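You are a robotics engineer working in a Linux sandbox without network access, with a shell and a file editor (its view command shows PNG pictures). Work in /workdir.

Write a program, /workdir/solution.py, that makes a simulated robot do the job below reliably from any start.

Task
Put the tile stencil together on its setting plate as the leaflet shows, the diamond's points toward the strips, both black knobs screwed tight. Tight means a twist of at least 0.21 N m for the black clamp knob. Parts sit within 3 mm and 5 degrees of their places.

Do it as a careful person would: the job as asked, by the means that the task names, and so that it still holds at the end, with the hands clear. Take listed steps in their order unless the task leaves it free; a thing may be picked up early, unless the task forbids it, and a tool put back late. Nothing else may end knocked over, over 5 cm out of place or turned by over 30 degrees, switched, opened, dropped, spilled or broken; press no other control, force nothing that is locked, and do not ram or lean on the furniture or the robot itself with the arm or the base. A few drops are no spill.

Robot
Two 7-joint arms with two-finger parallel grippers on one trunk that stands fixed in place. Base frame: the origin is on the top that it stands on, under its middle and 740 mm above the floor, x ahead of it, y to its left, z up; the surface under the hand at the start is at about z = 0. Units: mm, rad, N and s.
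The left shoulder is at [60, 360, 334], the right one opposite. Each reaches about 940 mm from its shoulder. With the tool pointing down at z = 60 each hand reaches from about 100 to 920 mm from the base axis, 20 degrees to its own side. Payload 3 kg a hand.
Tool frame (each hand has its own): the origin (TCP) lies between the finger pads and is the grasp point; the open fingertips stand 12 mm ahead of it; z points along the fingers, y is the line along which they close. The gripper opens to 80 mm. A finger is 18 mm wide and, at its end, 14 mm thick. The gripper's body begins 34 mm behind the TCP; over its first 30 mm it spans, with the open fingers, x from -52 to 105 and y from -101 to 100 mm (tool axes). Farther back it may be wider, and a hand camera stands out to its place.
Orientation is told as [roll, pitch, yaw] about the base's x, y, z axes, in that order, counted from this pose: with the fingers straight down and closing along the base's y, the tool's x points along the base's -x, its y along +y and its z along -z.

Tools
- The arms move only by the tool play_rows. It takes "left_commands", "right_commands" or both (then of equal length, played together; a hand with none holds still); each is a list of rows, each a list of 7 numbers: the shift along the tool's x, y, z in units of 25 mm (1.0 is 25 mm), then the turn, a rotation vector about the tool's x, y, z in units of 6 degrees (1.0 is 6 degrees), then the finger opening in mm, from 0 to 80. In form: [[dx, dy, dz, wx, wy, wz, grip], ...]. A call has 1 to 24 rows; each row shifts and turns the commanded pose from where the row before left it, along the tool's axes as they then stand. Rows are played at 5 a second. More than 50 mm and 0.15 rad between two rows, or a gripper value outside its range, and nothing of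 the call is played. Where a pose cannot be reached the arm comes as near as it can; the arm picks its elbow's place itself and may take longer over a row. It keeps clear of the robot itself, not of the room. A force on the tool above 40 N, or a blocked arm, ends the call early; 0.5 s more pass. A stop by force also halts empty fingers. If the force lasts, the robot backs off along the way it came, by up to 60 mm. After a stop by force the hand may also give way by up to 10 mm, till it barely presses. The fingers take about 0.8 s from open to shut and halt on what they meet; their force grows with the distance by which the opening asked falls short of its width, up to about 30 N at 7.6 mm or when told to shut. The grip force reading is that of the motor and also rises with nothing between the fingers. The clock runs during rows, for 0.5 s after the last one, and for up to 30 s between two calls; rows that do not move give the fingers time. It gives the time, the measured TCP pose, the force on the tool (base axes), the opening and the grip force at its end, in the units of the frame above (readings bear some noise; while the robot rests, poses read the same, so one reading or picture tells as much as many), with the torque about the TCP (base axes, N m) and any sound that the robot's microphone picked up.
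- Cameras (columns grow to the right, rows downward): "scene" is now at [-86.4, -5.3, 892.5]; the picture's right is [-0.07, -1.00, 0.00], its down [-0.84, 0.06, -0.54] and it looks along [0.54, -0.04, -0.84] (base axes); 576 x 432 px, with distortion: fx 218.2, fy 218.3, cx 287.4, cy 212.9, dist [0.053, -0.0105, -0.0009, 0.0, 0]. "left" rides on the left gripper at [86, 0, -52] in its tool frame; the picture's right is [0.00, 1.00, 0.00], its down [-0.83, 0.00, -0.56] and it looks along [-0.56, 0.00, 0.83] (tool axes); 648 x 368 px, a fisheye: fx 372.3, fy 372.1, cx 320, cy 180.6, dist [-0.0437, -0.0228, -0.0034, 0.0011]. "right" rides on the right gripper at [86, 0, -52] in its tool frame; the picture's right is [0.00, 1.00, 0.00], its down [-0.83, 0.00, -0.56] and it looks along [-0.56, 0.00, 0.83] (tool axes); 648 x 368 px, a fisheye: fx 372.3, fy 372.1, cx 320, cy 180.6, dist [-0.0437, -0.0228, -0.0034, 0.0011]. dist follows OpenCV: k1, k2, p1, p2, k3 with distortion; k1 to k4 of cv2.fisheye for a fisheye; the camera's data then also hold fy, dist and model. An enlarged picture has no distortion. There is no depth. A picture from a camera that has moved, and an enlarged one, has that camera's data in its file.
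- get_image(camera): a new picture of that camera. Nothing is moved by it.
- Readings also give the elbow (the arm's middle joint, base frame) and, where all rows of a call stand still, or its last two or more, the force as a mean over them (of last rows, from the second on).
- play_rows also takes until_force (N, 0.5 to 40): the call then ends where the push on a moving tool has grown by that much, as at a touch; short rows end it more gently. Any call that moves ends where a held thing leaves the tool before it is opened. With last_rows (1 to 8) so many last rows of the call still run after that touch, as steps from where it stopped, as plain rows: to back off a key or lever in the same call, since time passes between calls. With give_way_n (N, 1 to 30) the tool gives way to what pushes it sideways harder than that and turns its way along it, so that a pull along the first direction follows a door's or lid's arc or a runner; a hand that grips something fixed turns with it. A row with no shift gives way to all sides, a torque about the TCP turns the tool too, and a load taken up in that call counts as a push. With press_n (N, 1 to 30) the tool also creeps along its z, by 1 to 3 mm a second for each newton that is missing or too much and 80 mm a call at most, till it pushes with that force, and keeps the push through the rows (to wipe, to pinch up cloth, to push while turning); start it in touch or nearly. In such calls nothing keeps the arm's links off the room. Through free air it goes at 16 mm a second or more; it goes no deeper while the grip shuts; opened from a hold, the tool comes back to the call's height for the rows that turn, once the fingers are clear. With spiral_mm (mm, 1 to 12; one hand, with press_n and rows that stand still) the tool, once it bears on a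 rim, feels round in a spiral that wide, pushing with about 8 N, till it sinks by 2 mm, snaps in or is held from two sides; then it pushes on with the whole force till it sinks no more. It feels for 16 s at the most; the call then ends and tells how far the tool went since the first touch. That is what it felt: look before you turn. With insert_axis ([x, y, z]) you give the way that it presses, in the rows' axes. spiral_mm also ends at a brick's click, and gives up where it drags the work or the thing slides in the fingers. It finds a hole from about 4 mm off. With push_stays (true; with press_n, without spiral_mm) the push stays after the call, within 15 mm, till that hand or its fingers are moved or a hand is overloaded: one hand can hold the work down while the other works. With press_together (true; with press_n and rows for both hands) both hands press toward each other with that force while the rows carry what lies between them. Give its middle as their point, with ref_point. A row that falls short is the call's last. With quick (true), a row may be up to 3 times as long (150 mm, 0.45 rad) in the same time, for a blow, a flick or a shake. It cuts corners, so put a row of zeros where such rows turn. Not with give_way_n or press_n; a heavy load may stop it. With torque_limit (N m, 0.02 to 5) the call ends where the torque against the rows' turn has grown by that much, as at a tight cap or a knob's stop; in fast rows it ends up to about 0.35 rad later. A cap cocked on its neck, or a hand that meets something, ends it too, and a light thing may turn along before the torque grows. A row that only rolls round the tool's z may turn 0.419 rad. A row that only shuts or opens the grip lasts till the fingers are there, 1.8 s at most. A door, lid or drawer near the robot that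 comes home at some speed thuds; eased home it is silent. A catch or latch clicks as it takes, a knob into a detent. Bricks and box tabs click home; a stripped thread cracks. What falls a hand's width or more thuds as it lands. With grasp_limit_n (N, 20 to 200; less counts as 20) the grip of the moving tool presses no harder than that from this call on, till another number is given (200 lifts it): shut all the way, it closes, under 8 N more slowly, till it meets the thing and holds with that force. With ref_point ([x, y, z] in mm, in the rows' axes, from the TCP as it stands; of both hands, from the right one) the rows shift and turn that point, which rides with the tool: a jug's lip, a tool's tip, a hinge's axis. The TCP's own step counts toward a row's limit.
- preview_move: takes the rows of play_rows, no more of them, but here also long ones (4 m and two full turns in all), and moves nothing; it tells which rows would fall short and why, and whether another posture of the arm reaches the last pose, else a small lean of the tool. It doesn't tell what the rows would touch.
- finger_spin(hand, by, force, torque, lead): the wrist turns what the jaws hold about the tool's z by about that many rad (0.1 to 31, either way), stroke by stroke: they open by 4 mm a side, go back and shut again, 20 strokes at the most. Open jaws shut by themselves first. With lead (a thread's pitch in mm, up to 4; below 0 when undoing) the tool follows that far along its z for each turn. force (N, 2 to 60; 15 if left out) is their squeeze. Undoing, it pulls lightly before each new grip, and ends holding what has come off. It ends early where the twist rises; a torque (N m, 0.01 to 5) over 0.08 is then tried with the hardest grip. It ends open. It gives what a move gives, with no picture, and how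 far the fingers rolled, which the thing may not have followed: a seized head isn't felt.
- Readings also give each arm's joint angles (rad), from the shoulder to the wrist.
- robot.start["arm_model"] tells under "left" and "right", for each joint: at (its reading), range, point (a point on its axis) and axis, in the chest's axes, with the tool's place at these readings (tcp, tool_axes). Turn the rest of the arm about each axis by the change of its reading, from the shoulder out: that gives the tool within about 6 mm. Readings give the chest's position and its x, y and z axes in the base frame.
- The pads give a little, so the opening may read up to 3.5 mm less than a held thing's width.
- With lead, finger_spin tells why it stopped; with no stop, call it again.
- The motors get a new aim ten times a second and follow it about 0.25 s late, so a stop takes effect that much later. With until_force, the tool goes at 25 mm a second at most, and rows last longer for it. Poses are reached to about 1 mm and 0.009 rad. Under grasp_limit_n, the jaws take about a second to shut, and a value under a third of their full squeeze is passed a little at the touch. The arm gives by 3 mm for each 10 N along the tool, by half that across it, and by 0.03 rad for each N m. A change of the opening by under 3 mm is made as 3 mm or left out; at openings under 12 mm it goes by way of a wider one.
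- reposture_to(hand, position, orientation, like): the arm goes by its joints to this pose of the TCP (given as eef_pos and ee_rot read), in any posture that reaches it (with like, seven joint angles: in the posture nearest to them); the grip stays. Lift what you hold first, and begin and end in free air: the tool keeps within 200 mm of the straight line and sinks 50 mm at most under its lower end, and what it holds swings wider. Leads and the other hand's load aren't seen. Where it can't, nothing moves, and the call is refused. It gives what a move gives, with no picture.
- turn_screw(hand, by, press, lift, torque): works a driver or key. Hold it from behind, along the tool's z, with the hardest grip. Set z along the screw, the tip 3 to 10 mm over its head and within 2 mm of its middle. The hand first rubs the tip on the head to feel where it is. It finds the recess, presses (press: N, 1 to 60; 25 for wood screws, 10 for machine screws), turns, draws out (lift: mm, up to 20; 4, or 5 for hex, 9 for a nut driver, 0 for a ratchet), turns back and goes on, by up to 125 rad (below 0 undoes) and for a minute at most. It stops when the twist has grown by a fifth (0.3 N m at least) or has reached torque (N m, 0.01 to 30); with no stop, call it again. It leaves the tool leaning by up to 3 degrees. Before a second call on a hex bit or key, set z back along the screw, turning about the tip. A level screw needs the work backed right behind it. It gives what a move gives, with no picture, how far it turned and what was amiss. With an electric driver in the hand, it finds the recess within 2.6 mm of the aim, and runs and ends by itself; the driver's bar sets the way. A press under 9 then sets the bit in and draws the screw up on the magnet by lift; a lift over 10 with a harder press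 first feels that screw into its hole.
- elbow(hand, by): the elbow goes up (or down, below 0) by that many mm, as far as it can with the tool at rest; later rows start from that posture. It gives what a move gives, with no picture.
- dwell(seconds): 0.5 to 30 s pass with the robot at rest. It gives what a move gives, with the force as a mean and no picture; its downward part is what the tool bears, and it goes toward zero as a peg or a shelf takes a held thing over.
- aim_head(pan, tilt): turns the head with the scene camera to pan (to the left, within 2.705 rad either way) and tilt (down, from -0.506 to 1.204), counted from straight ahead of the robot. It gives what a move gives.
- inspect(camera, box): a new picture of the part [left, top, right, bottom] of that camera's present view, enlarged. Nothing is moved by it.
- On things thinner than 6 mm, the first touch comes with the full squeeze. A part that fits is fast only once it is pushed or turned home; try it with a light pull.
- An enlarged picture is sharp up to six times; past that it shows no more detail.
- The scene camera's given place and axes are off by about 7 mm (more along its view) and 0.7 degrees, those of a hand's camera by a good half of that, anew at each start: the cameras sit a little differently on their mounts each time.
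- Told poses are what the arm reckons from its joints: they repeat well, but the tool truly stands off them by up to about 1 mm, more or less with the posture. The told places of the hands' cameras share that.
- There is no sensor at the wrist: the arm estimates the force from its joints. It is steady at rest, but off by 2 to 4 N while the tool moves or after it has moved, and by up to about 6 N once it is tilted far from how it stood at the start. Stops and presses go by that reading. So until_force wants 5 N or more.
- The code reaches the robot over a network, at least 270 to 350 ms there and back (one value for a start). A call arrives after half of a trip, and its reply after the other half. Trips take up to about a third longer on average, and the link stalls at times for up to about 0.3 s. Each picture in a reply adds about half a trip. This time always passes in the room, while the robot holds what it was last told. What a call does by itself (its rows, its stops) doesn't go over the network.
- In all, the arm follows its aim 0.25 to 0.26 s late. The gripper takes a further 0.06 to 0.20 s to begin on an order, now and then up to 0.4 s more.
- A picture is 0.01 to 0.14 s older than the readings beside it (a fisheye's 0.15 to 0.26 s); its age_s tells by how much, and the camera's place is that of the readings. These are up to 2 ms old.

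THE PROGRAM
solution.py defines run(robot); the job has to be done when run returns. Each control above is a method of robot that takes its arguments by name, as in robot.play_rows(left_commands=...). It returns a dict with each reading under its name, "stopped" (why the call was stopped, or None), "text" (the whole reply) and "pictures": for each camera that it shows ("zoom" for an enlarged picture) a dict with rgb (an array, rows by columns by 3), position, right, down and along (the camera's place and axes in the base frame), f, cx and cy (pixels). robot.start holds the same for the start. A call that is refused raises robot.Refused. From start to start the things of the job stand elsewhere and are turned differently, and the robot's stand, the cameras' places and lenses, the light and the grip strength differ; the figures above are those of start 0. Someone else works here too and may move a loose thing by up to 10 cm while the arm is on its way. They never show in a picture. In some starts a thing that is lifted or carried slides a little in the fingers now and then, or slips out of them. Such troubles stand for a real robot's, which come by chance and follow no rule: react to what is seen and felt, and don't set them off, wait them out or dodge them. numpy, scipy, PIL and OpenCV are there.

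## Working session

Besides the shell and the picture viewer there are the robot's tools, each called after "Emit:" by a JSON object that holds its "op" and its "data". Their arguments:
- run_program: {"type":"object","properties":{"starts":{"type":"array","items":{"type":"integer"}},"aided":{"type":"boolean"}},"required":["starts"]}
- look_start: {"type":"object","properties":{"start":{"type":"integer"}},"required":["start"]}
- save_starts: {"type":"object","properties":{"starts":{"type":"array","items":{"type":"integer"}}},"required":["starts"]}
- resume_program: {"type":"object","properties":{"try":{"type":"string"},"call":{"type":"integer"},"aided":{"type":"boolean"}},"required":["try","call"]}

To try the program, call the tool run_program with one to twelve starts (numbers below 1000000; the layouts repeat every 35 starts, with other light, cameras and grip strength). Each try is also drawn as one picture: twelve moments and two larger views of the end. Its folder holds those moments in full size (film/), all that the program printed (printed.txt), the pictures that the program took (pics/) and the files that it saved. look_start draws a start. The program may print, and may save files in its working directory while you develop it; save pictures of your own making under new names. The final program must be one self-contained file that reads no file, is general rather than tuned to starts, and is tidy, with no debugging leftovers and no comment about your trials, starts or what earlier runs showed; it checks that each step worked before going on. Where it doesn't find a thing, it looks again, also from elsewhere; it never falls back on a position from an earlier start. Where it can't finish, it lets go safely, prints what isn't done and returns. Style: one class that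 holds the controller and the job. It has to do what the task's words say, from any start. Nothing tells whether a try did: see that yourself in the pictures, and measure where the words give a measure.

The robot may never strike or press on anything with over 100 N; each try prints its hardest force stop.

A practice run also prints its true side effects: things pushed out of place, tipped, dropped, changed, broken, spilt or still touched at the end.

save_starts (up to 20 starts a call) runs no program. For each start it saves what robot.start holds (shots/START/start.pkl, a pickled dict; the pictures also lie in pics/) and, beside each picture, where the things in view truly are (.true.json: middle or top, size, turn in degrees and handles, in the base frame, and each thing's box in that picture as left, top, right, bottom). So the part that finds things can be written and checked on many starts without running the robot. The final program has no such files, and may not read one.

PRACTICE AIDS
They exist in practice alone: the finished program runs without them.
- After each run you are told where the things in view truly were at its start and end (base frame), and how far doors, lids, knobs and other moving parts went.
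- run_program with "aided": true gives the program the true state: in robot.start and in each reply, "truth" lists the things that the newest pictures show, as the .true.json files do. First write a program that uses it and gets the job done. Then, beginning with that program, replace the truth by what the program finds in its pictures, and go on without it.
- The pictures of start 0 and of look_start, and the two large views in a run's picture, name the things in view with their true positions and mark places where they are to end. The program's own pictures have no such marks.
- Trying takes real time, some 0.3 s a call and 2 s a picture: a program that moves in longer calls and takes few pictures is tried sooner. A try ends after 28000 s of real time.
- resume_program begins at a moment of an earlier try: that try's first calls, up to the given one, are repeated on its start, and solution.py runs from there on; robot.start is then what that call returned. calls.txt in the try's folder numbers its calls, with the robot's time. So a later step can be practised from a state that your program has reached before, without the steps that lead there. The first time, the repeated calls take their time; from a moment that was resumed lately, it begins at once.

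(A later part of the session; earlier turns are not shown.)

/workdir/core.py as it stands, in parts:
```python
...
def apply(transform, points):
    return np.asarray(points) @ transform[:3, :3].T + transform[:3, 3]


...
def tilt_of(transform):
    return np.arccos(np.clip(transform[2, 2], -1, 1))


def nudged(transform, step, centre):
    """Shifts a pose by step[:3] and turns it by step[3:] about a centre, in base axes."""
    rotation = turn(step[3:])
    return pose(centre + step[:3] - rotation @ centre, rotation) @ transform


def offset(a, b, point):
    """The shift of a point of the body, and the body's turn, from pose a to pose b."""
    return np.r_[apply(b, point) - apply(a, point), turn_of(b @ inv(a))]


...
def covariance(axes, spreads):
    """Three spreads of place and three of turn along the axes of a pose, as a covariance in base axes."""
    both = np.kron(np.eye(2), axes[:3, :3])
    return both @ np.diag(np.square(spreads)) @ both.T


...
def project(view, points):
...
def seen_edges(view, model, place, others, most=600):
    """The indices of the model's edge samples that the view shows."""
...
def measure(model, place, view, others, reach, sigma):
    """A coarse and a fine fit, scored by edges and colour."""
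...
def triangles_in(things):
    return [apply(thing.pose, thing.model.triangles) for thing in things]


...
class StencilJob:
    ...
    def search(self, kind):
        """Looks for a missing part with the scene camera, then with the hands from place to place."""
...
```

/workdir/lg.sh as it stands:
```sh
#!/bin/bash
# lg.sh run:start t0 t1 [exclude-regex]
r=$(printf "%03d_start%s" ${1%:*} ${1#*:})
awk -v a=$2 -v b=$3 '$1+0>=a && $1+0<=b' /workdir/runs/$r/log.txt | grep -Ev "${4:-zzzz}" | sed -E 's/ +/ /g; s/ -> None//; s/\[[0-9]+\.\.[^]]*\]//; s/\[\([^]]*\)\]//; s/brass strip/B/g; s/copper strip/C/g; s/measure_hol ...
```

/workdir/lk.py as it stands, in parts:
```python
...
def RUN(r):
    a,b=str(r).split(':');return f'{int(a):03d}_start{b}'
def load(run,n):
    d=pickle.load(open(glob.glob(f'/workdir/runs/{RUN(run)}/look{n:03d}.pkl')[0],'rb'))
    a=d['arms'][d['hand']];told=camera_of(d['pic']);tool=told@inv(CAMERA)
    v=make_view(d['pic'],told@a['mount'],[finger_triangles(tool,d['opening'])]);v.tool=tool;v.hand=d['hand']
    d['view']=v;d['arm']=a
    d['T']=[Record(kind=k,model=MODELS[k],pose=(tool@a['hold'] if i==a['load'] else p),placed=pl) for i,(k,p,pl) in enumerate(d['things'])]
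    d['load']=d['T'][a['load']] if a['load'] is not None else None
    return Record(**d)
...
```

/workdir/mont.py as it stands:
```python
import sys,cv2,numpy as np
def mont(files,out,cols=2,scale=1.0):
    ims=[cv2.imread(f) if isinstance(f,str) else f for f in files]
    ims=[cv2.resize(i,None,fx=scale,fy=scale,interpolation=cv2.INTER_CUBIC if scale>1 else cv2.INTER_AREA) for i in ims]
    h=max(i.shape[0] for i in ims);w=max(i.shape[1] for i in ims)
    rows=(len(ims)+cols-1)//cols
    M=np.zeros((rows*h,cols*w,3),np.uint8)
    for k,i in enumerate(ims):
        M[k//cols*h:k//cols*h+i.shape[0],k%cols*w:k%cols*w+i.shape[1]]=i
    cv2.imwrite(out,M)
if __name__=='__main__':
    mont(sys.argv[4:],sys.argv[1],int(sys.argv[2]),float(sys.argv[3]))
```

```bash
cd /workdir; export OMP_NUM_THREADS=1 OPENBLAS_NUM_THREADS=1; cat dv.py; cat > t11.py <<'E'
from lk import *
ims=[]
for run,n in (('15:48',40),('15:48',41),('15:48',47),('15:52',60),('15:52',61),('15:52',72),('15:38',42),('15:38',43)):
    d=load(run,n)
    fh=d.arm['first_hold'] if n not in (60,42) else d.arm['hold']
    place=d.view.tool@fh
    ends=[apply(place,(s*75,0,22)) for s in (1,-1)]
    px=project(d.view,np.array(ends));print(px.round())
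    p=px[np.argmin(px[:,1])]
    S=6;x0,y0=int(p[0]-20),max(0,int(p[1]-25))
    im=cv2.resize(d.pic['rgb'][y0:y0+90,x0:x0+40,::-1],None,fx=S,fy=S,interpolation=cv2.INTER_CUBIC)
    others=[]
    ch=seen_edges(d.view,d.load.model,place,others)
    for q in project(d.view,apply(place,d.load.model.edge[ch])):
        cv2.circle(im,tuple(((q+0.5-(x0,y0))*S).astype(int)),1,(0,255,0),-1)
    ims.append(cv2.resize(im,(40*S,90*S)))
cv2.imwrite('v/a.png',np.hstack(ims))
E
python3 t11.py; python3 lk.py 15:48 b 2 1 40 41
```

```text
# dev helpers
import pickle,numpy as np,cv2,glob,time,json
import core as K
from core import *
from mont import mont
np.set_printoptions(suppress=True,linewidth=200,precision=2)
def camT(p): return pose(p['position'],Rotation.from_matrix(np.c_[p['right'],p['down'],p['along']]).as_matrix())
def draw(view,items,scale=1,others=()):
    im=cv2.resize(np.clip(view.rgb[...,::-1],0,255).astype(np.uint8),None,fx=scale,fy=scale,interpolation=cv2.INTER_CUBIC)
    for k,(m,T) in enumerate(items):
        oth=[apply(T2,m2.triangles) for j,(m2,T2) in enumerate(items) if j!=k]+list(others)
        i=seen_edges(view,m,T,oth,3000)
        for u in (project(view,apply(T,m.edge[i]))+.5)*scale-.5:
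            cv2.circle(im,(int(u[0]*16),int(u[1]*16)),16,[(255,0,255),(0,255,0),(255,255,0),(0,0,255)][k%4],-1,cv2.LINE_AA,4)
    return im
def desc(T): return f'{T[:3,3].round(2)} yaw {np.degrees(yaw_of(T)):.2f} tilt {np.degrees(tilt_of(T)):.2f}'
[[321. 407.]
 [318.  63.]]
[[321. 407.]
 [318.  63.]]
[[318.  59.]
 [320. 406.]]
[[310. 418.]
 [297.  93.]]
[[310. 418.]
 [296.  89.]]
[[309. 451.]
 [301.  60.]]
[[325. 102.]
 [321. 429.]]
[[325. 101.]
 [322. 427.]]
```

View /workdir/v/a.png

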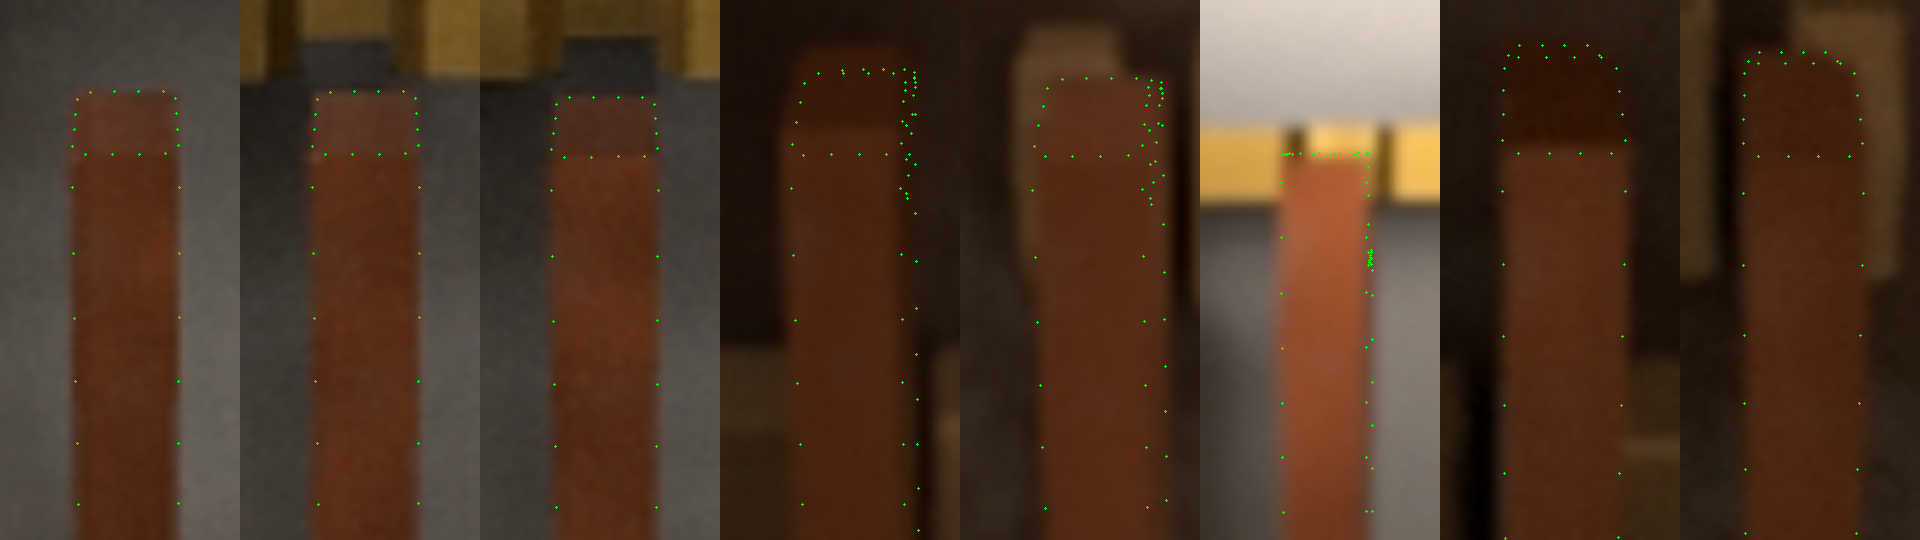

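View /workdir/v/b.png

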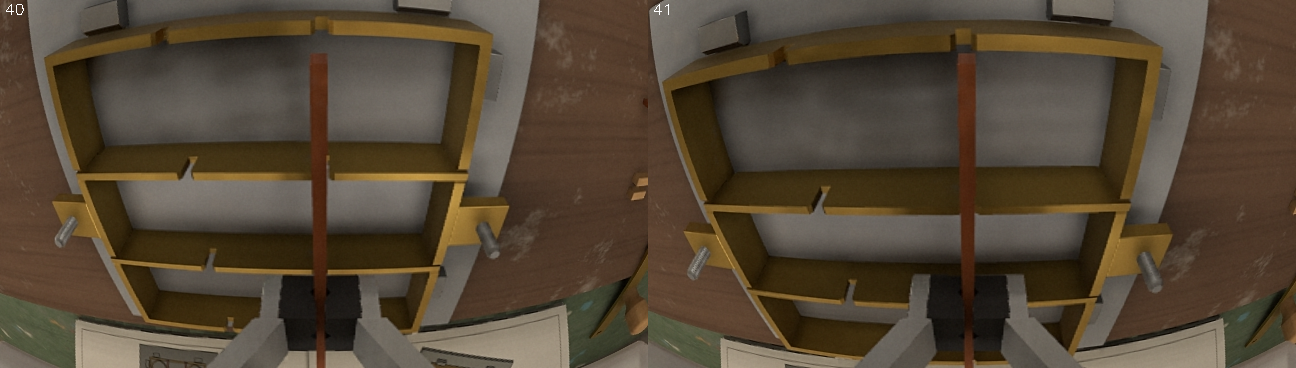

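```bash
cd /workdir; export OMP_NUM_THREADS=1 OPENBLAS_NUM_THREADS=1; cat > t12.py <<'E'
import re,sys,glob,numpy as np
for f in sorted(sum([glob.glob(f'runs/{r}_*/log.txt') for r in sys.argv[1:]],[])):
    last=None;kind='';out=[];n=0
    for l in open(f):
        m=re.search(r' take plan\[\w+ ([a-z ]+)\(',l)
        if m: last=None;kind=m.group(1);n+=1
        m=re.search(r'measure_hold \w+ view(\d+).* hold\(([-\d.]+),([-\d.]+),([-\d.]+) y([-\d.]+) t([-\d.]+)\) world\([^)]* t([-\d.]+)\)',l)
        if m:
            h=np.array(m.groups()[1:],float)
            if last is not None and (np.linalg.norm(h[:3]-last[:3])>1.0 or abs(h[4]-last[4])>1.5): out.append(f'{kind[:4]}{m.group(1)} d{(h[:3]-last[:3]).round(1)} dt{h[4]-last[4]:.1f}')
            elif last is None and h[5]>3: out.append(f'{kind[:4]}{m.group(1)} lifted tilt {h[5]}')
            last=h
    print(f[5:16],n,'; '.join(out))
E
python3 t12.py 012 013 015
```

```text
012_start4/ 8 bras25 d[0.1 0.1 1.1] dt-0.6; bras26 d[ 1.3 -0.1  5.6] dt-4.1; bras27 d[ 0.2  0.1 -1.4] dt0.8; bras28 d[-2.2 -0.1 -6. ] dt4.7; bras29 d[2.4 0.1 0. ] dt-0.9; copp32 lifted tilt 15.0; copp33 d[-4.2  0.  -0.3] dt8.2; copp34 d[-0.4  0.  -1.2] dt-2.6; copp35 d[-0.8  0.  -1.5] dt-1.1; copp38 d[-8.3  0.6  5.6] dt-4.4; copp39 d[-2.6 -0.1 -0.1] dt4.1; copp40 d[ 0.8  0.  -0.9] dt2.2; copp46 lifted tilt 19.8; copp47 d[-10.5   0.5   4.7] dt-4.4; copp48 d[-12.9  -0.1  -0.5] dt9.0; copp49 d[-6.2  0.   6.6] dt-6.6; copp50 d[-10.2   0.    1.3] dt2.2; copp51 d[-4.8  0.1 -1.1] dt3.7; ring66 lifted tilt 27.1
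013_start0/ 15 fram13 lifted tilt 6.5; diam72 lifted tilt 16.4; hand77 lifted tilt 5.0; knob90 lifted tilt 14.1
013_start13 2 
013_start17 9 
013_start24 9 bras22 d[-0.1 -0.8  0. ] dt-1.7; copp35 lifted tilt 6.8; copp71 lifted tilt 6.2; copp77 lifted tilt 16.3
013_start3/ 17 knob92 lifted tilt 179.7; knob95 lifted tilt 56.6
013_start9/ 2 bras19 d[-0.3  1.   0. ] dt2.4
015_start35 16 fram13 lifted tilt 6.3; hand73 lifted tilt 5.0; knob85 lifted tilt 14.6
015_start38 18 knob92 lifted tilt 179.4; knob94 lifted tilt 55.5
015_start40 17 knob113 lifted tilt 3.2
015_start44 14 hand72 lifted tilt 9.5
015_start48 24 diam95 lifted tilt 89.9; hand102 lifted tilt 6.0; knob111 d[0.5 1.  0.2] dt-4.0; knob119 lifted tilt 12.7
015_start52 20 diam101 lifted tilt 29.1
015_start58 0 
015_start59 5 
```

```bash
cd /workdir; export OMP_NUM_THREADS=1 OPENBLAS_NUM_THREADS=1; cat > t13.py <<'E'
# per carried strip: x of the fit in each view relative to the prior from the side view, for several reaches
from lk import *
import re
def cases(run):
    L=open(f'runs/{RUN(run)}/log.txt').read().split('\n');cur=None
    for i,l in enumerate(L):
        if 'gauge_strip' in l:
            n=int(re.search(r'view(\d+)',L[i-1]).group(1));ns=[n]
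            while True:
                try: d=load(run,ns[-1]+1)
                except IndexError: break
                if d.load is None: break
                ns.append(ns[-1]+1)
            yield ns
def prior(d):
    seen=d.things[d.arm['load']][1];c=d.load.model.centre;hold=d.arm['hold']
    ch=offset(hold,inv(d.view.tool)@seen,c)*(1,0,1,0,1,0)
    return nudged(hold,ch,apply(hold,c))
if __name__=='__main__':
  for run in sys.argv[1:]:
    for ns in cases(run):
        h=prior(load(run,ns[0]));row={4:[],1.5:[]}
        for n in ns:
            d=load(run,n);place=d.view.tool@h;others=triangles_in(x for x in d.T if x is not d.load and x.kind!='board')
            for reach,s in ((4,3),(1.5,.6)):
                r=measure(d.load.model,place,d.view,others,reach,covariance(place,(s,0.5,0.1,0.008,0.001,0.008)))
                row[reach].append(round(float((inv(place)@r.pose)[0,3]),1))
        print(run,ns[0],d.load.kind[0],f'lean{180-np.degrees(tilt_of(h)):.0f}',row[4],row[1.5])
E
timeout 560 python3 t13.py 15:52 15:48 15:38 15:35 15:40 15:44 15:59
```

```text
15:52 47 b lean0 [-0.3, -0.3, -0.4, -0.3] [-0.3, -0.3, -0.3, -0.3]
15:52 54 b lean0 [-0.5, -0.6, -0.7, -0.6] [-0.3, -0.5, -0.4, -0.5]
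15:52 60 c lean0 [-0.3, -2.6] [-0.2, -0.3]
15:52 63 c lean0 [0.4, 0.5, 0.4, 0.5, 0.5] [0.4, 0.4, 0.4, 0.5, 0.5]
15:52 70 c lean15 [-0.4, -0.3, -1.3] [-0.3, -0.3, -0.3]
15:52 74 c lean0 [-0.6, -0.6, -0.6, -0.6] [-0.6, -0.5, -0.5, -0.5]
15:48 21 b lean0 [-0.0, 0.0, 0.0, -0.0, -0.0] [0.0, 0.0, 0.0, 0.0, 0.0]
15:48 29 b lean0 [-0.0, -0.1, 0.0, -0.0, -0.1, -0.1, -0.1] [0.0, -0.0, -0.0, -0.0, -0.1, -0.1, -0.0]
15:48 38 c lean0 [-0.3, -0.3, -0.3, -2.1] [-0.3, -0.3, -0.3, -0.3]
15:48 43 c lean0 [0.8, 0.8, 0.8, 0.8, 0.8] [0.7, 0.7, 0.7, 0.8, 0.8]
15:48 49 c lean0 [-0.6, -0.6, -1.0, -1.0] [-0.6, -0.6, -0.4, -0.9]
15:48 55 c lean0 [-0.4, -0.4, -0.4, -0.4, -0.4] [-0.4, -0.4, -0.4, -0.4, -0.4]
15:38 18 b lean15 [-0.4, -0.5, -0.3, -0.3] [-0.4, -0.4, -0.3, -0.3]
15:38 25 b lean0 [-0.7, -0.7, -0.7, -0.7, -0.6] [-0.6, -0.6, -0.7, -0.6, -0.6]
15:38 32 c lean15 [0.6, 0.6, 0.4, 0.7, 0.7, 0.5, 0.5, 0.4] [0.6, 0.6, 0.4, 0.7, 0.6, 0.5, 0.5, 0.4]
15:38 42 c lean0 [-0.1, 1.3] [-0.1, -0.1]
15:38 45 c lean0 [0.6, 0.6, 0.6, 0.6] [0.6, 0.5, 0.5, 0.5]
15:35 20 b lean0 [0.4, 0.3, 0.4, 0.3] [0.4, 0.4, 0.4, 0.4]
15:35 26 b lean38 [0.6, 0.6, 0.6, 0.6] [0.5, 0.5, 0.6, 0.6]
15:35 32 c lean15 [-0.3, -0.3, -0.2, -0.2] [-0.3, -0.3, -0.2, -0.2]
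15:35 38 c lean30 [0.8, 0.8, 0.7, 0.7] [0.7, 0.7, 0.6, 0.6]
15:40 48 b lean0 [-0.5, -0.5, -0.5, -0.4, -0.5, -0.5] [0.2, 0.3, -0.5, 0.3, 0.2, -0.4]
15:40 57 b lean0 [-0.1, -0.1, -0.2, -0.2] [-0.1, -0.1, -0.2, -0.2]
15:40 63 c lean0 [0.2, 0.2, 0.1, 0.1, 0.1, 0.1, 0.1] [0.2, 0.2, 0.1, 0.1, 0.1, 0.1, 0.1]
15:40 72 c lean0 [0.4, 0.4, 0.5, 0.5, 0.5] [0.4, 0.4, 0.5, 0.5, 0.5]
15:44 18 b lean0 [-0.0, -0.1, -0.2, -0.2, -0.1] [0.2, -0.0, -0.2, -0.2, -0.1]
15:44 25 b lean37 [-0.5, -0.5, -0.6, -0.6] [-0.5, -0.5, -0.5, -0.5]
15:44 31 c lean15 [-0.1, -0.2, 0.0, -0.0] [-0.1, -0.1, 0.0, -0.0]
15:44 37 c lean30 [-0.8, -0.8, -0.8, -0.8, -0.8, -0.8] [-0.7, -0.7, -0.6, -0.6, -0.6, -0.6]
15:59 18 b lean0 [-0.4, -0.5, -0.5, -0.4, -0.5] [-0.4, -0.5, -0.5, -0.4, -0.5]
15:59 25 b lean38 [0.2, 0.1, 0.2, 0.2, 0.2] [0.1, 0.1, 0.2, 0.2, 0.2]
15:59 32 c lean15 [0.3, 0.3, 0.2, 0.5] [0.4, 0.1, 0.2, 0.5]
15:59 38 c lean30 [0.1, 0.1] [0.1, 0.1]
```

```bash
cd /workdir; export OMP_NUM_THREADS=1 OPENBLAS_NUM_THREADS=1; ./lg.sh 15:59 255 306; python3 lk.py 15:59 a 2 1 39 40o 41 42o; grep -n "truth" -r runs/015_start59/printed.txt | head -2; python3 - <<'E'
from lk import *
d=load('15:59',40)
for t in d.truth:
    if 'strip' in t['name']: print(t)
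E
```

```text
 259.8 travel left (372.0,446.8,149.2 y-89.9 t150.3) -> True 
 259.8 look left -> view37 call 153 q[-0.52 -0.16 0.07 2.79 0.64 0.86 0.61] F[-0.7, -0.2, -0.8] 
 259.8 observe C(302.1,415.2,12.3 y-89.9 t0.3) view37 25 -> True C(302.8,414.4,12.5 y-90.2 t0.4) n11 met 0.64 col 0.99 sh 0.95 
 259.8 observe handle(478.3,414.4,12.0 y89.9 t0.3) view37 15 -> True handle(478.1,414.6,12.0 y89.9 t0.3) n11 met 0.50 col 0.91 sh 0.81 
 259.8 = examine -> C(302.8,414.4,12.5 y-90.2 t0.4) [2.0s]
 259.8 approach C(302.8,414.4,12.5 y-90.2 t0.4) 
 264.2 travel left (302.8,436.8,74.2 y-90.2 t150.4)  -> True 
 264.2 = approach -> plan[left C(302.8,414.4,12.5 y-90.2 t0.4) tool(302.8,414.6,35.0 y-90.2 t150.4) grasp(-0.3,0.0,22.5 y-0.0 t150.0)] 
 264.2 take plan[left C(302.8,414.4,12.5 y-90.2 t0.4) tool(302.8,414.6,35.0 y-90.2 t150.4) grasp(-0.3,0.0,22.5 y-0.0 t150.0)]
 267.8 feel left (302.8,414.6,35.0 y-90.2 t150.4) -> 1.26 at(302.8,414.6,35.0 y-90.2 t150.4) F[0.5, 0.2, 1.0] 
 269.6 set_grip left 0.00 -> 2.60 
 269.6 look left -> view38 call 159 q[-0.46 0.15 0.11 2.91 1.07 0.55 0.17] F[0.2, 0.1, 1.0] 
 269.6 gauge_strip left hold(-11.4,0.0,20.2 y0.1 t149.7) n1 met 0.83 col 1.00 sh 0.53 
 272.4 look left -> view39 call 161 q[-0.5 -0.05 0.04 2.96 0.82 0.66 0.35] F[1.3, -2.0, -0.7] 
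 272.4 mh view39 hold(-11.4,0.0,20.2 y0.0 t149.7) world(302.6,431.8,55.8 y-90.1 t0.6) n1 met 0.84 col 0.99 sh 0.53 
 272.4 insert left 
 272.4 # 163 play_rows stopped in row 4 (left hand): the held thing left the tool; the commanded pose is now the measured one | 
 274.9 travel RAISED Setback('the left arm did not get through: stopped in row 4 (left hand): the held thing left the tool; the commanded pose is now the measured one')
 274.9 insert RAISED Setback('the left arm did not get through: stopped in row 4 (left hand): the held thing left the tool; the commanded pose is now the measured one')
 274.9 install RAISED Setback('the left arm did not get through: stopped in row 4 (left hand): the held thing left the tool; the commanded pose is now the measured one')
 274.9 install C 
 274.9 search C
 274.9 survey 
 282.1 reposture left [-2.3 -0.2 0. 1. 0. 1.8 0. ] 
 283.4 take_stock view board(352.2,149.7,0.0 y-0.0 t0.0); plate(381.8,127.7,12.2 y-1.7 t0.2); leaflet(542.7,166.1,-1.4 y0.7 t1.3); frame(383.1,128.2,18.6 y88.1 t0.1); B(4
 283.4 examine C 
 283.4 travel left (299.9,407.8,134.0 y-168.8 t180.0) -> False 
 283.4 travel left (304.7,431.0,134.0 y145.4 t180.0) -> False 
 283.4 travel left (313.2,388.2,134.0 y-122.9 t180.0) -> False 
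 283.4 travel left (324.7,443.8,134.0 y99.5 t180.0) -> False 
 283.4 travel left (336.6,384.1,134.0 y-77.1 t180.0) -> False 
 283.4 travel left (355.8,397.9,134.0 y-31.3 t180.0) -> False 
 283.4 travel left (359.4,420.9,134.0 y13.6 t180.0) -> False 
 283.4 travel left (266.5,401.2,119.6 y-168.8 t162.8) -> False 
 283.4 travel left (276.7,450.4,119.6 y145.4 t162.8) -> False 
 283.4 travel left (294.7,359.6,119.6 y-122.9 t162.8) -> False 
 299.2 reposture left [ 0.2 -0.45 0. 2.4 0. 1.19 0.2 ] 
 304.8 travel left (319.1,477.4,119.6 y99.5 t162.8) -> True 
 304.8 look left -> view40 call 175 q[ 0.13 -0.32 -0.75 3.02 0.12 0.49 -2.1 ] F[1.8, 1.1, 0.7] 
 304.8 observe C(318.8,414.5,14.4 y86.1 t91.9) view40 25 -> True C(319.3,415.3,13.7 y86.0 t89.5) n11 met 0.64 col 1.00 sh 1.00 
 304.8 observe handle(476.8,415.1,12.3 y90.1 t0.4) view40 15 -> True handle(476.5,417.1,12.8 y89.1 t2.2) n11 met 0.63 col 0.90 sh 0.94 
 304.8 = examine -> C(319.3,415.3,13.7 y86.0 t89.5) [2.0s]
 304.8 approach C(319.3,415.3,13.7 y86.0 t89.5) 
 304.8 approach RAISED Setback('found no way to take the C')
 304.8 install RAISED Setback('found no way to take the C')
 304.8 survey 
{'name': 'brass strip', 'centre': [407.0, 128.0, 29.0], 'size': [150.0, 3.0, 22.0], 'yaw': 88.0, 'tilt': 0, 'foot_top_z': [18.0, 40.0]}
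{'name': 'copper strip', 'centre': [330.0, 414.0, 14.0], 'size': [150.0, 3.0, 22.0], 'yaw': -94.0, 'tilt': 90, 'foot_top_z': [12.0, 15.0]}
{'name': 'brass strip', 'centre': [359.0, 129.0, 29.0], 'size': [150.0, 3.0, 22.0], 'yaw': -92.0, 'tilt': 0, 'foot_top_z': [18.0, 40.0]}
{'name': 'copper strip', 'centre': [384.0, 153.0, 29.0], 'size': [150.0, 3.0, 22.0], 'yaw': -2.0, 'tilt': 0, 'foot_top_z': [18.0, 40.0]}
```

View /workdir/v/a.png

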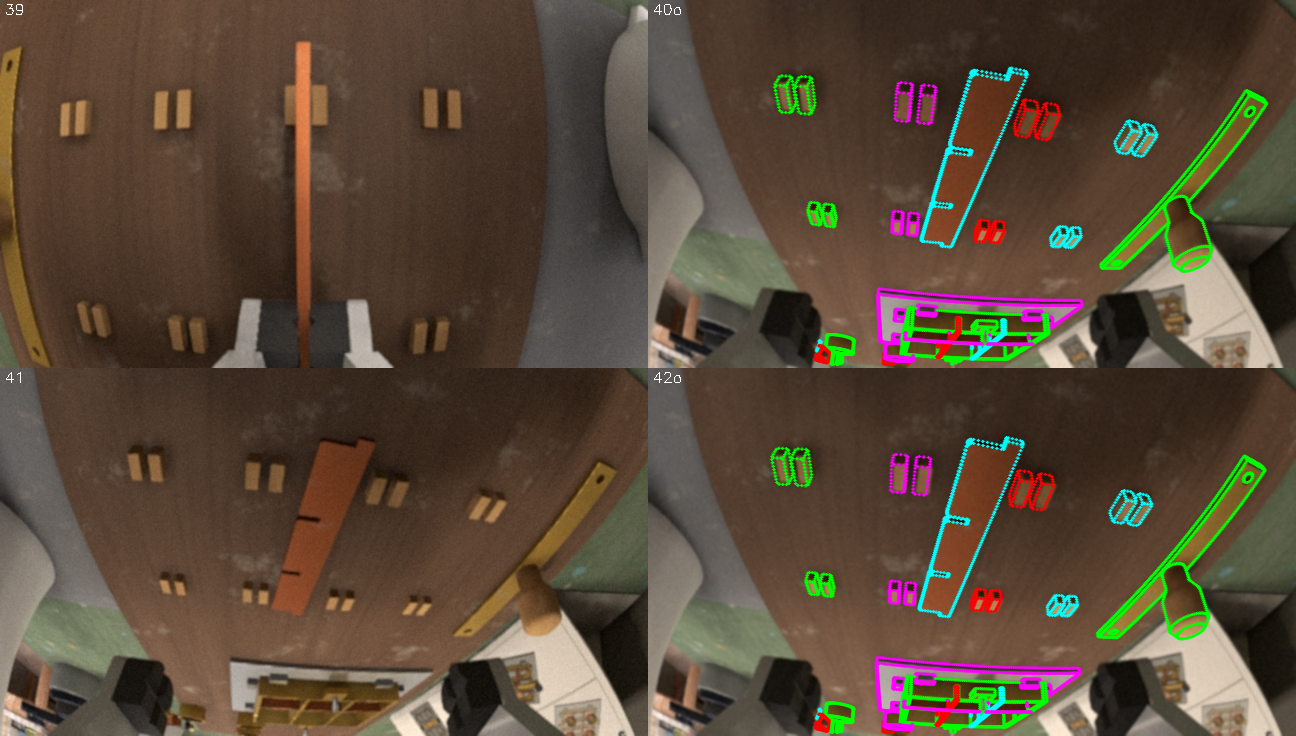

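```bash
cd /workdir; grep -n "finger_spin" runs/015_start52/log.txt | cut -c1-60; W=260 ./lg.sh 15:52 780 1300 "observe|mb |mh |= " | head -70
```

```text
728: 887.1     # 502 finger_spin the force on the tool passe
739: 917.7         # 514 finger_spin None |  [('stops so far
740: 979.8         # 515 finger_spin the twist at the wrist 
796:1126.3     # 556 finger_spin None |  [('stops so far', '
797:1189.8     # 557 finger_spin None |  [('stops so far', '
798:1249.8     # 558 finger_spin the twist at the wrist rose
 781.0 travel right (323.2,70.1,200.7 y-121.5 t180.0) -> True 
 781.0 look right -> view107 call 454 q[ 0.6 0.07 0.42 2.37 -0.04 0.71 0.03] F[0.5, -0.1, 0.8] 
 781.0 mb view107 -> True frame(354.4,120.7,18.5 y89.5 t0.1) n1 met 0.50 col 0.82 sh 0.67 
 781.0 measure_in_seat B(378.5,120.8,18.6 y-90.5 t0.1)  view107 -> there True h-0.6 tw0.0 scores 0.50 0.56 0.56 0.56 0.56 0.57 0.28 0.23 0.33 0.26 0.25 0.15 sh0.79 
 781.0 mb view107 -> True frame(354.5,120.7,18.4 y89.4 t0.1) n1 met 0.50 col 0.82 sh 0.67 
 781.0 measure_in_seat B(330.4,120.9,18.4 y-90.5 t0.1)  view107 -> there True h-0.6 tw0.0 scores 0.50 0.57 0.57 0.57 0.53 0.55 0.50 0.48 0.53 0.21 0.25 0.22 sh0.72 
 781.0 mb view107 -> True frame(354.5,120.7,18.4 y89.4 t0.2) n1 met 0.50 col 0.82 sh 0.67 
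 781.0 measure_in_seat C(354.2,96.7,18.4 y-0.6 t0.1)  view107 -> there True h-0.2 tw0.0 scores 0.50 0.59 0.59 0.58 0.59 0.59 0.26 0.54 0.54 0.25 0.13 0.11 sh0.68 
 781.0 mb view107 -> True frame(354.5,120.7,18.4 y89.4 t0.2) n1 met 0.50 col 0.82 sh 0.67 
 781.0 measure_in_seat C(354.7,144.7,18.4 y-0.6 t0.2)  view107 -> there True h-0.3 tw0.0 scores 0.50 0.62 0.62 0.62 0.61 0.62 0.61 0.33 0.35 0.11 0.12 0.12 sh0.84 
 781.0 mb view107 -> True frame(354.5,120.7,18.4 y89.4 t0.2) n1 met 0.50 col 0.82 sh 0.67 
 781.0 measure_in_seat ring(305.7,73.0,18.2 y44.4 t0.2)  view107 -> there True h-1.4 tw0.0 scores 0.50 0.71 0.71 0.71 0.70 0.35 sh0.88 
 781.0 mb view107 -> True frame(354.5,120.7,18.3 y89.4 t0.2) n1 met 0.50 col 0.82 sh 0.67 
 781.0 measure_in_seat ring(403.2,168.5,18.5 y-0.6 t0.2)  view107 -> there True h-0.5 tw0.0 scores 0.50 0.51 0.51 0.47 0.27 0.16 sh0.61 
 781.0 mb view107 -> True frame(354.5,120.7,18.4 y89.4 t0.3) n1 met 0.50 col 0.82 sh 0.67 
 781.0 measure_in_seat ring(402.2,72.0,18.6 y29.4 t0.2)  view107 -> there True h0.8 tw0.0 scores 0.50 0.58 0.58 0.58 0.40 0.26 sh0.73 
 781.0 mb view107 -> True frame(354.5,120.7,18.3 y89.4 t0.3) n1 met 0.50 col 0.82 sh 0.67 
 781.0 measure_in_seat ring(306.7,169.5,18.1 y-0.6 t0.3)  view107 -> there True h0.3 tw0.0 scores 0.50 0.54 0.54 0.56 0.33 0.15 sh0.73 
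 781.0 mb view107 -> True frame(354.5,120.7,18.3 y89.4 t0.3) n1 met 0.50 col 0.82 sh 0.67 
 781.0 measure_in_seat diamond(354.5,120.7,18.3 y44.4 t0.3)  view107 -> there True h-1.0 tw1.1 scores 0.50 0.67 0.67 0.67 0.42 0.25 sh0.83 
 781.0 install handle 
 781.0 examine handle 
 788.2 travel right (464.6,334.2,122.1 y-166.8 t164.4) -> True 
 788.2 look right -> view108 call 457 q[ 1.03 1. 0.07 1.12 -0.34 0.87 1.03] F[-0.8, 0.0, 0.2] 
 788.2 approach handle(484.9,338.8,12.0 y-76.7 t1.4) 
 792.2 travel right (470.8,335.6,93.1 y-166.6 t163.6)  -> True 
 792.2 take plan[right handle(484.9,338.8,12.0 y-76.7 t1.4) tool(483.2,338.5,49.9 y-166.6 t163.6) grasp(-0.0,-0.8,37.9 y-90.0 t165.0)]
 795.7 feel right (483.2,338.5,49.9 y-166.6 t163.6) -> 1.16 at(483.2,338.5,49.9 y-166.6 t163.6) F[-1.0, 0.5, 0.1] 
 797.3 set_grip right 0.00 -> 27.20 
 799.7 look right -> view109 call 464 q[ 1.03 1.06 0.06 1.07 -0.35 0.85 1.03] F[-0.4, 1.2, -3.3] 
 799.7 mh view109 hold(8.5,-0.1,37.1 y-89.9 t163.4) world(475.6,336.9,59.6 y-76.7 t0.1) n1 met 0.60 col 0.90 sh 0.93 
 799.7 insert right 
 809.2 travel right (356.7,120.5,114.3 y-0.5 t163.7)  -> True 
 809.2 line_up right (0.0,0.0,22.0 y0.0 t0.0)
 809.2 look right -> view110 call 469 q[ 0.52 0.49 0.46 2.04 0.03 0.82 -2.2 ] F[0.8, 0.0, 0.1] 
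 809.2 mh view110 hold(8.6,-0.1,37.1 y-89.9 t163.3) world(353.4,121.0,76.1 y89.3 t0.3) n1 met 0.65 col 0.97 sh 0.93 
 809.2 mb view110 -> True frame(355.0,121.3,18.0 y89.5 t0.1) n1 met 0.53 col 0.81 sh 0.28 
 811.6 look right -> view111 call 471 q[ 0.52 0.53 0.45 2.04 0.01 0.79 -2.2 ] F[-0.1, -0.5, 0.1] 
 811.6 mh view111 hold(8.6,-0.1,37.0 y-89.9 t163.6) world(354.6,120.8,59.4 y89.3 t0.1) n1 met 0.64 col 0.97 sh 0.93 
 811.6 mb view111 -> True frame(354.6,121.3,18.3 y89.5 t0.0) n1 met 0.58 col 0.87 sh 0.32 
 814.0 look right -> view112 call 473 q[ 0.52 0.53 0.45 2.04 0.01 0.79 -2.2 ] F[0.7, -0.3, 0.5] 
 814.0 mh view112 hold(8.6,-0.1,37.0 y-89.9 t163.7) world(354.7,121.7,58.5 y89.3 t0.2) n1 met 0.64 col 0.98 sh 0.93 
 814.0 mb view112 -> True frame(354.8,121.5,18.1 y89.5 t0.0) n1 met 0.54 col 0.87 sh 0.31 
 816.3 feel right (357.0,121.3,78.1 y-0.4 t163.7) -> 0.70 at(357.0,121.3,78.1 y-0.4 t163.7) F[1.3, 0.6, 0.5] 
 817.9 set_grip right 40.20 -> 40.30 
 819.7 confirm handle(354.8,121.5,40.1 y89.5 t0.0)  right (357.0,121.3,78.1 y-0.4 t163.7)
 822.5 travel right (378.0,121.0,150.1 y-0.4 t163.7) -> True 
 822.5 look right -> view113 call 480 q[ 0.5 0.45 0.45 1.98 0.04 0.92 -2.24] F[-0.2, 0.5, 0.8] 
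 822.5 mb view113 -> True frame(354.7,121.4,18.0 y89.4 t0.0) n1 met 0.57 col 0.88 sh 0.27 
 822.5 measure_in_seat handle(354.8,121.5,40.1 y89.5 t0.0)  view113 -> there True h-0.2 tw0.0 scores 0.57 0.52 0.52 0.52 0.45 0.27 0.18 0.16 0.11 0.13 0.10 0.10 sh0.90 
 822.5 install knob 
 822.5 examine knob 
 851.3 reposture right [-2.3 -0.2 0. 1. 0. 1.8 0. ] 
 856.1 reposture left [ 0.2 -0.45 0. 2.4 0. 1.19 0.2 ] 
 861.4 travel left (234.2,-225.1,102.0 y112.0 t160.3) -> True 
 861.4 look left -> view114 call 487 q[ 1. 0.49 0.22 2.19 -0.64 0.15 0.61] F[-1.9, -0.2, -1.2] 
 861.4 approach knob(245.7,-248.5,12.0 y-85.8 t0.1) 
 868.7 travel left (245.7,-248.4,76.5 y79.2 t179.9)  -> True 
 868.7 take plan[left knob(245.7,-248.5,12.0 y-85.8 t0.1) tool(245.7,-248.4,31.5 y79.2 t179.9) grasp(0.0,0.0,19.5 y165.0 t180.0)]
 872.3 feel left (245.7,-248.4,31.5 y79.2 t179.9) -> 1.25 at(245.7,-248.4,31.5 y79.2 t180.0) F[-2.1, -0.9, -0.6] 
 873.9 set_grip left 0.00 -> 25.60 
 876.2 look left -> view115 call 495 q[ 0.89 0.67 0.41 1.87 -0.4 0.69 -0.23] F[-2.4, -0.2, -1.3] 
 876.2 mh view115 hold(0.1,0.3,18.5 y165.0 t179.9) world(245.5,-247.6,62.8 y-86.1 t0.2) n1 met 0.85 col 0.95 sh 0.66 
 876.2 insert left 
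 882.6 travel left (355.7,209.0,94.5 y179.4 t179.9)  -> True 
 882.6 line_up left (88.0,0.0,26.0 y-75.0 t0.0)
 882.6 look left -> view116 call 498 q[ 0.36 -0.04 0.11 2.93 0. 0.25 0.46] F[-2.3, -0.2, -0.9] 
 882.6 mh view116 hold(0.4,0.2,18.4 y165.0 t179.5) world(356.0,209.2,76.1 y14.4 t0.3) n1 met 0.70 col 0.96 sh 0.66 
 882.6 mb view116 -> True frame(355.7,122.4,18.8 y89.5 t0.2) n1 met 0.67 col 0.84 sh 0.29 
 885.0 look left -> view117 call 500 q[ 0.35 0.03 0.11 2.93 -0.02 0.17 0.47] F[-1.9, 0.2, -1.2] 
```

```bash
cd /workdir; sed -n 722,760p runs/015_start52/log.txt | sed -E 's/ +/ /g' | cut -c1-330; grep -n -B1 -A3 "^ *50[0-9]\b" runs/015_start52/calls.txt | head -30; sed -n 500,520p runs/015_start52/calls.txt | cut -c1-150
```

```text
 885.0 measure_base frame(355.7,122.4,18.8 y89.5 t0.2) view117 -> True frame(355.8,122.3,18.6 y89.5 t0.2) n1 met 0.66 col 0.80 sh 0.25 
 885.0 = line_up -> True 
 885.0 # 501 play_rows stopped in row 4 (left hand): the force on the tool changed by as much as was asked; the commanded pose now li | 
 887.1 feel left (356.7,210.1,62.8 y179.5 t179.3) -> 6.98 at(355.4,209.9,69.7 y179.4 t179.4) F[-1.9, -0.6, -0.1] 
 887.1 = insert -> True 
 887.1 screw left knob(356.5,210.4,44.5 y14.5 t0.2)
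 887.1 # 502 finger_spin the force on the tool passed its limit at 40 N (the readings are from after the stop); the commanded pose is n | [('stops so far', '1, the hardest at 40 N'), ('fingers rolled', 3.718), ('strokes', 2)]
 896.6 set_grip left 40.50 -> 40.60 
 898.4 confirm knob(356.5,210.4,44.5 y14.5 t0.2) [24..(88.0,0.0,26.0 y-15.0 t0.0)] left (355.4,209.9,69.7 y179.4 t179.4)
 909.6 travel left (354.7,209.6,144.7 y179.4 t179.4) -> True 
 909.6 look left -> view118 call 509 tool(354.9,209.2,144.1 y179.5 t179.1) q[-2.28 0.28 2.68 2.94 -0.3 0.46 0.68] F[-1.6, -0.8, -0.7] 
 909.6 measure_base frame(355.8,122.3,18.6 y89.5 t0.2) view118 -> True frame(355.5,122.8,18.1 y89.5 t0.2) n1 met 0.67 col 0.86 sh 0.42 
 909.6 measure_in_seat knob(356.5,210.4,44.5 y14.5 t0.2) [24..(88.0,0.0,26.0 y-15.0 t0.0)] view118 -> there True h5.4 tw0.0 scores 0.67 0.71 0.71 0.71 0.72 0.28 sh0.73 
 909.6 tighten left knob(356.2,211.0,49.3 y12.9 t0.2) (356.2,210.9,44.0 y14.5 t0.2)
 915.5 travel left (356.2,210.9,93.3 y180.0 t180.0) [(356.2,210.9,68.3 y180.0 t180.0)] -> True 
 917.7 feel left (356.2,210.9,68.3 y180.0 t180.0) -> 0.57 at(356.2,210.9,68.3 y180.0 t180.0) F[-1.7, -0.7, -0.7] 
 917.7 screw left knob(356.2,211.0,49.3 y12.9 t0.2)
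 917.7 # 514 finger_spin None | [('stops so far', '1, the hardest at 40 N'), ('fingers rolled', 19.373), ('strokes', 7)]
 979.8 # 515 finger_spin the twist at the wrist rose to the torque asked for | [('stops so far', '1, the hardest at 40 N'), ('fingers rolled', 14.661), ('strokes', 7)]
1048.1 set_grip left 40.50 -> 39.70 
1057.1 travel left (354.7,209.6,144.7 y179.4 t179.4) -> True 
1057.1 look left -> view119 call 521 tool(355.5,209.4,145.0 y179.0 t179.3) q[-0.09 -0.31 0.67 2.93 0.41 0.48 0.18] F[-2.0, -0.3, -1.0] 
1057.1 measure_base frame(355.5,122.8,18.1 y89.5 t0.2) view119 -> True frame(355.0,122.2,18.5 y89.4 t0.2) n1 met 0.65 col 0.87 sh 0.45 
1057.1 measure_in_seat knob(356.2,211.0,49.3 y12.9 t0.2) [24..(88.0,0.0,26.0 y-15.0 t0.0)] view119 -> there True h0.1 tw0.0 scores 0.65 0.68 0.66 0.68 0.30 0.29 sh0.73 
1057.1 = confirm -> True 
1057.1 install knob [24..(-88.0,0.0,26.0 y-15.0 t0.0)]
1057.1 examine knob [24..(-88.0,0.0,26.0 y-15.0 t0.0)]
1067.4 travel left (145.8,-213.7,83.6 y87.2 t149.8) -> True 
1067.4 look left -> view120 call 524 tool(145.9,-213.9,84.0 y87.3 t149.7) q[ 1.21 0.52 0.09 2.35 -0.51 -0.26 0.19] F[-1.0, 0.7, -0.4] 
1067.4 observe knob(144.1,-254.4,0.1 y-47.7 t0.2) view120 25 -> True knob(144.2,-254.5,-0.1 y-99.1 t0.1) n11 met 0.79 col 0.95 sh 0.69 
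1067.4 = examine -> knob(144.2,-254.5,-0.1 y-99.1 t0.1) [6.2s]
1067.4 approach knob(144.2,-254.5,-0.1 y-99.1 t0.1) [24..(-88.0,0.0,26.0 y-15.0 t0.0)]
1076.1 travel left (148.2,-229.2,57.6 y80.9 t149.9) [(144.6,-251.5,18.6 y80.9 t149.9)] -> True 
1076.1 = approach -> plan[left knob(144.2,-254.5,-0.1 y-99.1 t0.1) tool(144.6,-251.5,18.6 y80.9 t149.9) grasp(-3.0,0.0,18.7 y180.0 t150.0)] [5.3s]
1076.1 take plan[left knob(144.2,-254.5,-0.1 y-99.1 t0.1) tool(144.6,-251.5,18.6 y80.9 t149.9) grasp(-3.0,0.0,18.7 y180.0 t150.0)]
1079.6 feel left (144.6,-251.5,18.6 y80.9 t149.9) -> 0.67 at(144.6,-251.5,18.6 y80.9 t149.9) F[-1.7, 0.5, -0.7] 
1081.4 set_grip left 0.00 -> 25.60 
1083.8 look left -> view121 call 531 tool(147.4,-233.8,63.4 y80.9 t150.0) q[ 1.08 0.63 0.21 2.24 -0.6 -0.22 0.11] F[-1.4, -0.1, -1.5] 
1083.8 measure_hold left view121 -> None hold(6.2,0.3,18.4 y180.0 t147.7) world(147.2,-237.6,44.4 y-98.9 t2.3) n1 met 0.79 col 0.95 sh 0.70 
499-499 885.0 s play_rows
500:500 885.3 s get_image
501:501 887.1 s play_rows
502:502 894.8 s finger_spin
503:503 896.6 s play_rows
504:504 898.4 s play_rows
505:505 898.8 s preview_move
506:506 904.3 s play_rows
507:507 908.1 s play_rows
508:508 909.6 s elbow
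509:509 909.9 s get_image
510-510 910.4 s preview_move
511-511 914.4 s play_rows
512-512 915.5 s elbow
500 885.3 s get_image
501 887.1 s play_rows
502 894.8 s finger_spin
503 896.6 s play_rows
504 898.4 s play_rows
505 898.8 s preview_move
506 904.3 s play_rows
507 908.1 s play_rows
508 909.6 s elbow
509 909.9 s get_image
510 910.4 s preview_move
511 914.4 s play_rows
512 915.5 s elbow
513 917.7 s play_rows
514 979.8 s finger_spin
515 1046.7 s finger_spin
516 1048.1 s play_rows
517 1050.1 s play_rows
518 1050.4 s preview_move
519 1055.0 s play_rows
520 1057.1 s elbow
```

```bash
cd /workdir; for f in runs/015_*/log.txt runs/013_*/log.txt; do awk -v f=${f:5:11} '/ look /{match($0,/q\[[^]]*\]/);q=substr($0,RSTART,RLENGTH); h=$3; if(after){print f,"     after",q;after=0}} / screw /{print f,h,q,$4,$5;after=1} /finger_spin/{match($0,/fingers rolled[^]]*/); r=substr($0,RSTART+16,RLENGTH); printf "%s         %s %s %s %s\n",f,$5,$6,$7,r}' $f; done | sed -E 's/ +/ /g' | cut -c1-130 | grep -v None
```

```text
015_start35 left q[ 0.68 0.09 -0.32 2.84 0.13 0.21 0.33] knob(399.1,244.0,45.5 y-100.1
015_start35 the twist at 2.95), ('strokes', 3)]
015_start35 after q[-0.39 -0.24 0.81 2.85 0.39 0.47 0.14]
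015_start35 left q[ 1.26 0.23 -0.45 2.63 0.28 0.31 0.64] knob(367.6,70.6,44.8 y-40.5
015_start35 the twist at 1.763), ('strokes', 3)]
015_start35 after q[ 0.04 -0.01 0.72 2.65 -0.02 0.49 0.85]
015_start38 left q[ 1.28 0.28 -0.36 2.53 0.24 0.37 0.7 ] knob(351.9,13.4,44.6 y59.8
015_start38 the twist at 3.892), ('strokes', 4)]
015_start38 after q[ 0.36 0.08 0.5 2.54 -0.1 0.54 0.95]
015_start38 right q[ 0.77 0.62 0.32 1.93 -0.32 0.64 1.29] knob(352.2,188.7,44.6 y-59.8
015_start38 the twist at 5.69), ('strokes', 4)]
015_start38 after q[ 1. 0.46 0.08 1.95 -0.06 0.73 1.12]
015_start40 left q[ 1.12 0.19 -0.39 2.69 0.26 0.28 0.42] knob(380.1,104.3,44.5 y41.3
015_start40 the twist at 2.182), ('strokes', 3)]
015_start40 after q[-0.52 -0.13 1.24 2.7 0.27 0.49 0.42]
015_start40 left q[ 1.01 0.45 -0.12 2.2 0.1 0.5 0.74] knob(412.4,-68.1,45.2 y115.7
015_start40 the twist at 2.199), ('strokes', 3)]
015_start40 after q[ 0.58 0.31 0.3 2.21 -0.16 0.65 0.93]
015_start44 left q[ 1.02 0.25 -0.33 2.58 0.22 0.32 0.61] knob(417.3,97.0,44.8 y-23.1
015_start44 the twist at 2.182), ('strokes', 3)]
015_start44 after q[-0.02 0.05 0.65 2.59 -0.08 0.5 0.82]
015_start44 left q[ 0.76 0.07 -0.46 2.88 0.12 0.19 0.29] knob(396.5,271.4,44.6 y-23.6
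015_start44 the twist at 2.182), ('strokes', 3)]
015_start44 after q[-0.31 -0.26 0.66 2.88 0.31 0.47 0.16]
015_start48 left q[ 0.93 0.19 -0.3 2.68 0.2 0.27 0.38] knob(404.8,134.2,44.6 y-33.9
015_start48 the twist at 2.182), ('strokes', 3)]
015_start48 after q[-0.38 -0.06 0.98 2.69 0.1 0.47 0.45]
015_start48 left q[ 1.16 0.39 -0.25 2.32 0.2 0.44 0.68] knob(392.0,-40.7,44.7 y-33.8
015_start48 the twist at 2.182), ('strokes', 3)]
015_start48 after q[ 0.49 0.24 0.38 2.33 -0.17 0.59 0.94]
015_start52 left q[ 0.35 0.03 0.11 2.93 -0.02 0.17 0.47] knob(356.5,210.4,44.5 y14.5
015_start52 the force on 3.718), ('strokes', 2)]
015_start52 after q[-2.28 0.28 2.68 2.94 -0.3 0.46 0.68]
015_start52 left q[-2.28 0.28 2.68 2.94 -0.3 0.46 0.68] knob(356.2,211.0,49.3 y12.9
015_start52 the twist at 14.661), ('strokes', 7)]
015_start52 after q[-0.09 -0.31 0.67 2.93 0.41 0.48 0.18]
015_start52 left q[ 1.66 0.32 -0.72 2.57 0.61 0.37 0.38] knob(353.6,33.9,44.7 y-105.7
015_start52 the twist at 1.763), ('strokes', 3)]
015_start52 after q[ 0.11 0.04 0.72 2.62 -0.05 0.48 0.86]
013_start0/ left q[ 0.82 0.1 -0.45 2.84 0.14 0.21 0.21] 
013_start0/ the grip shut 3.665), ('strokes', 2)]
013_start0/ after q[ 0.54 -0.13 -0.23 2.86 -0.1 0.39 -0.19]
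013_start0/ left q[ 1.46 0.26 -0.62 2.62 0.47 0.33 0.41] 
013_start0/ the twist at 2.426), ('strokes', 3)]
013_start0/ after q[-0.54 0.16 1.24 2.64 -0.34 0.47 -2.38]
013_start3/ left q[ 1.15 0.26 -0.25 2.55 0.2 0.34 0.68] 
013_start3/ the twist at 1.763), ('strokes', 3)]
013_start3/ after q[-0.11 0.22 0.93 2.54 -0.36 0.51 -1.58]
013_start3/ left q[ 0.84 0.04 -0.3 2.91 0.04 0.17 0.6 ] 
013_start3/ the twist at 2.164), ('strokes', 3)]
013_start3/ after q[-0.08 -0.24 0.71 2.92 0.39 0.42 -2.53]
```

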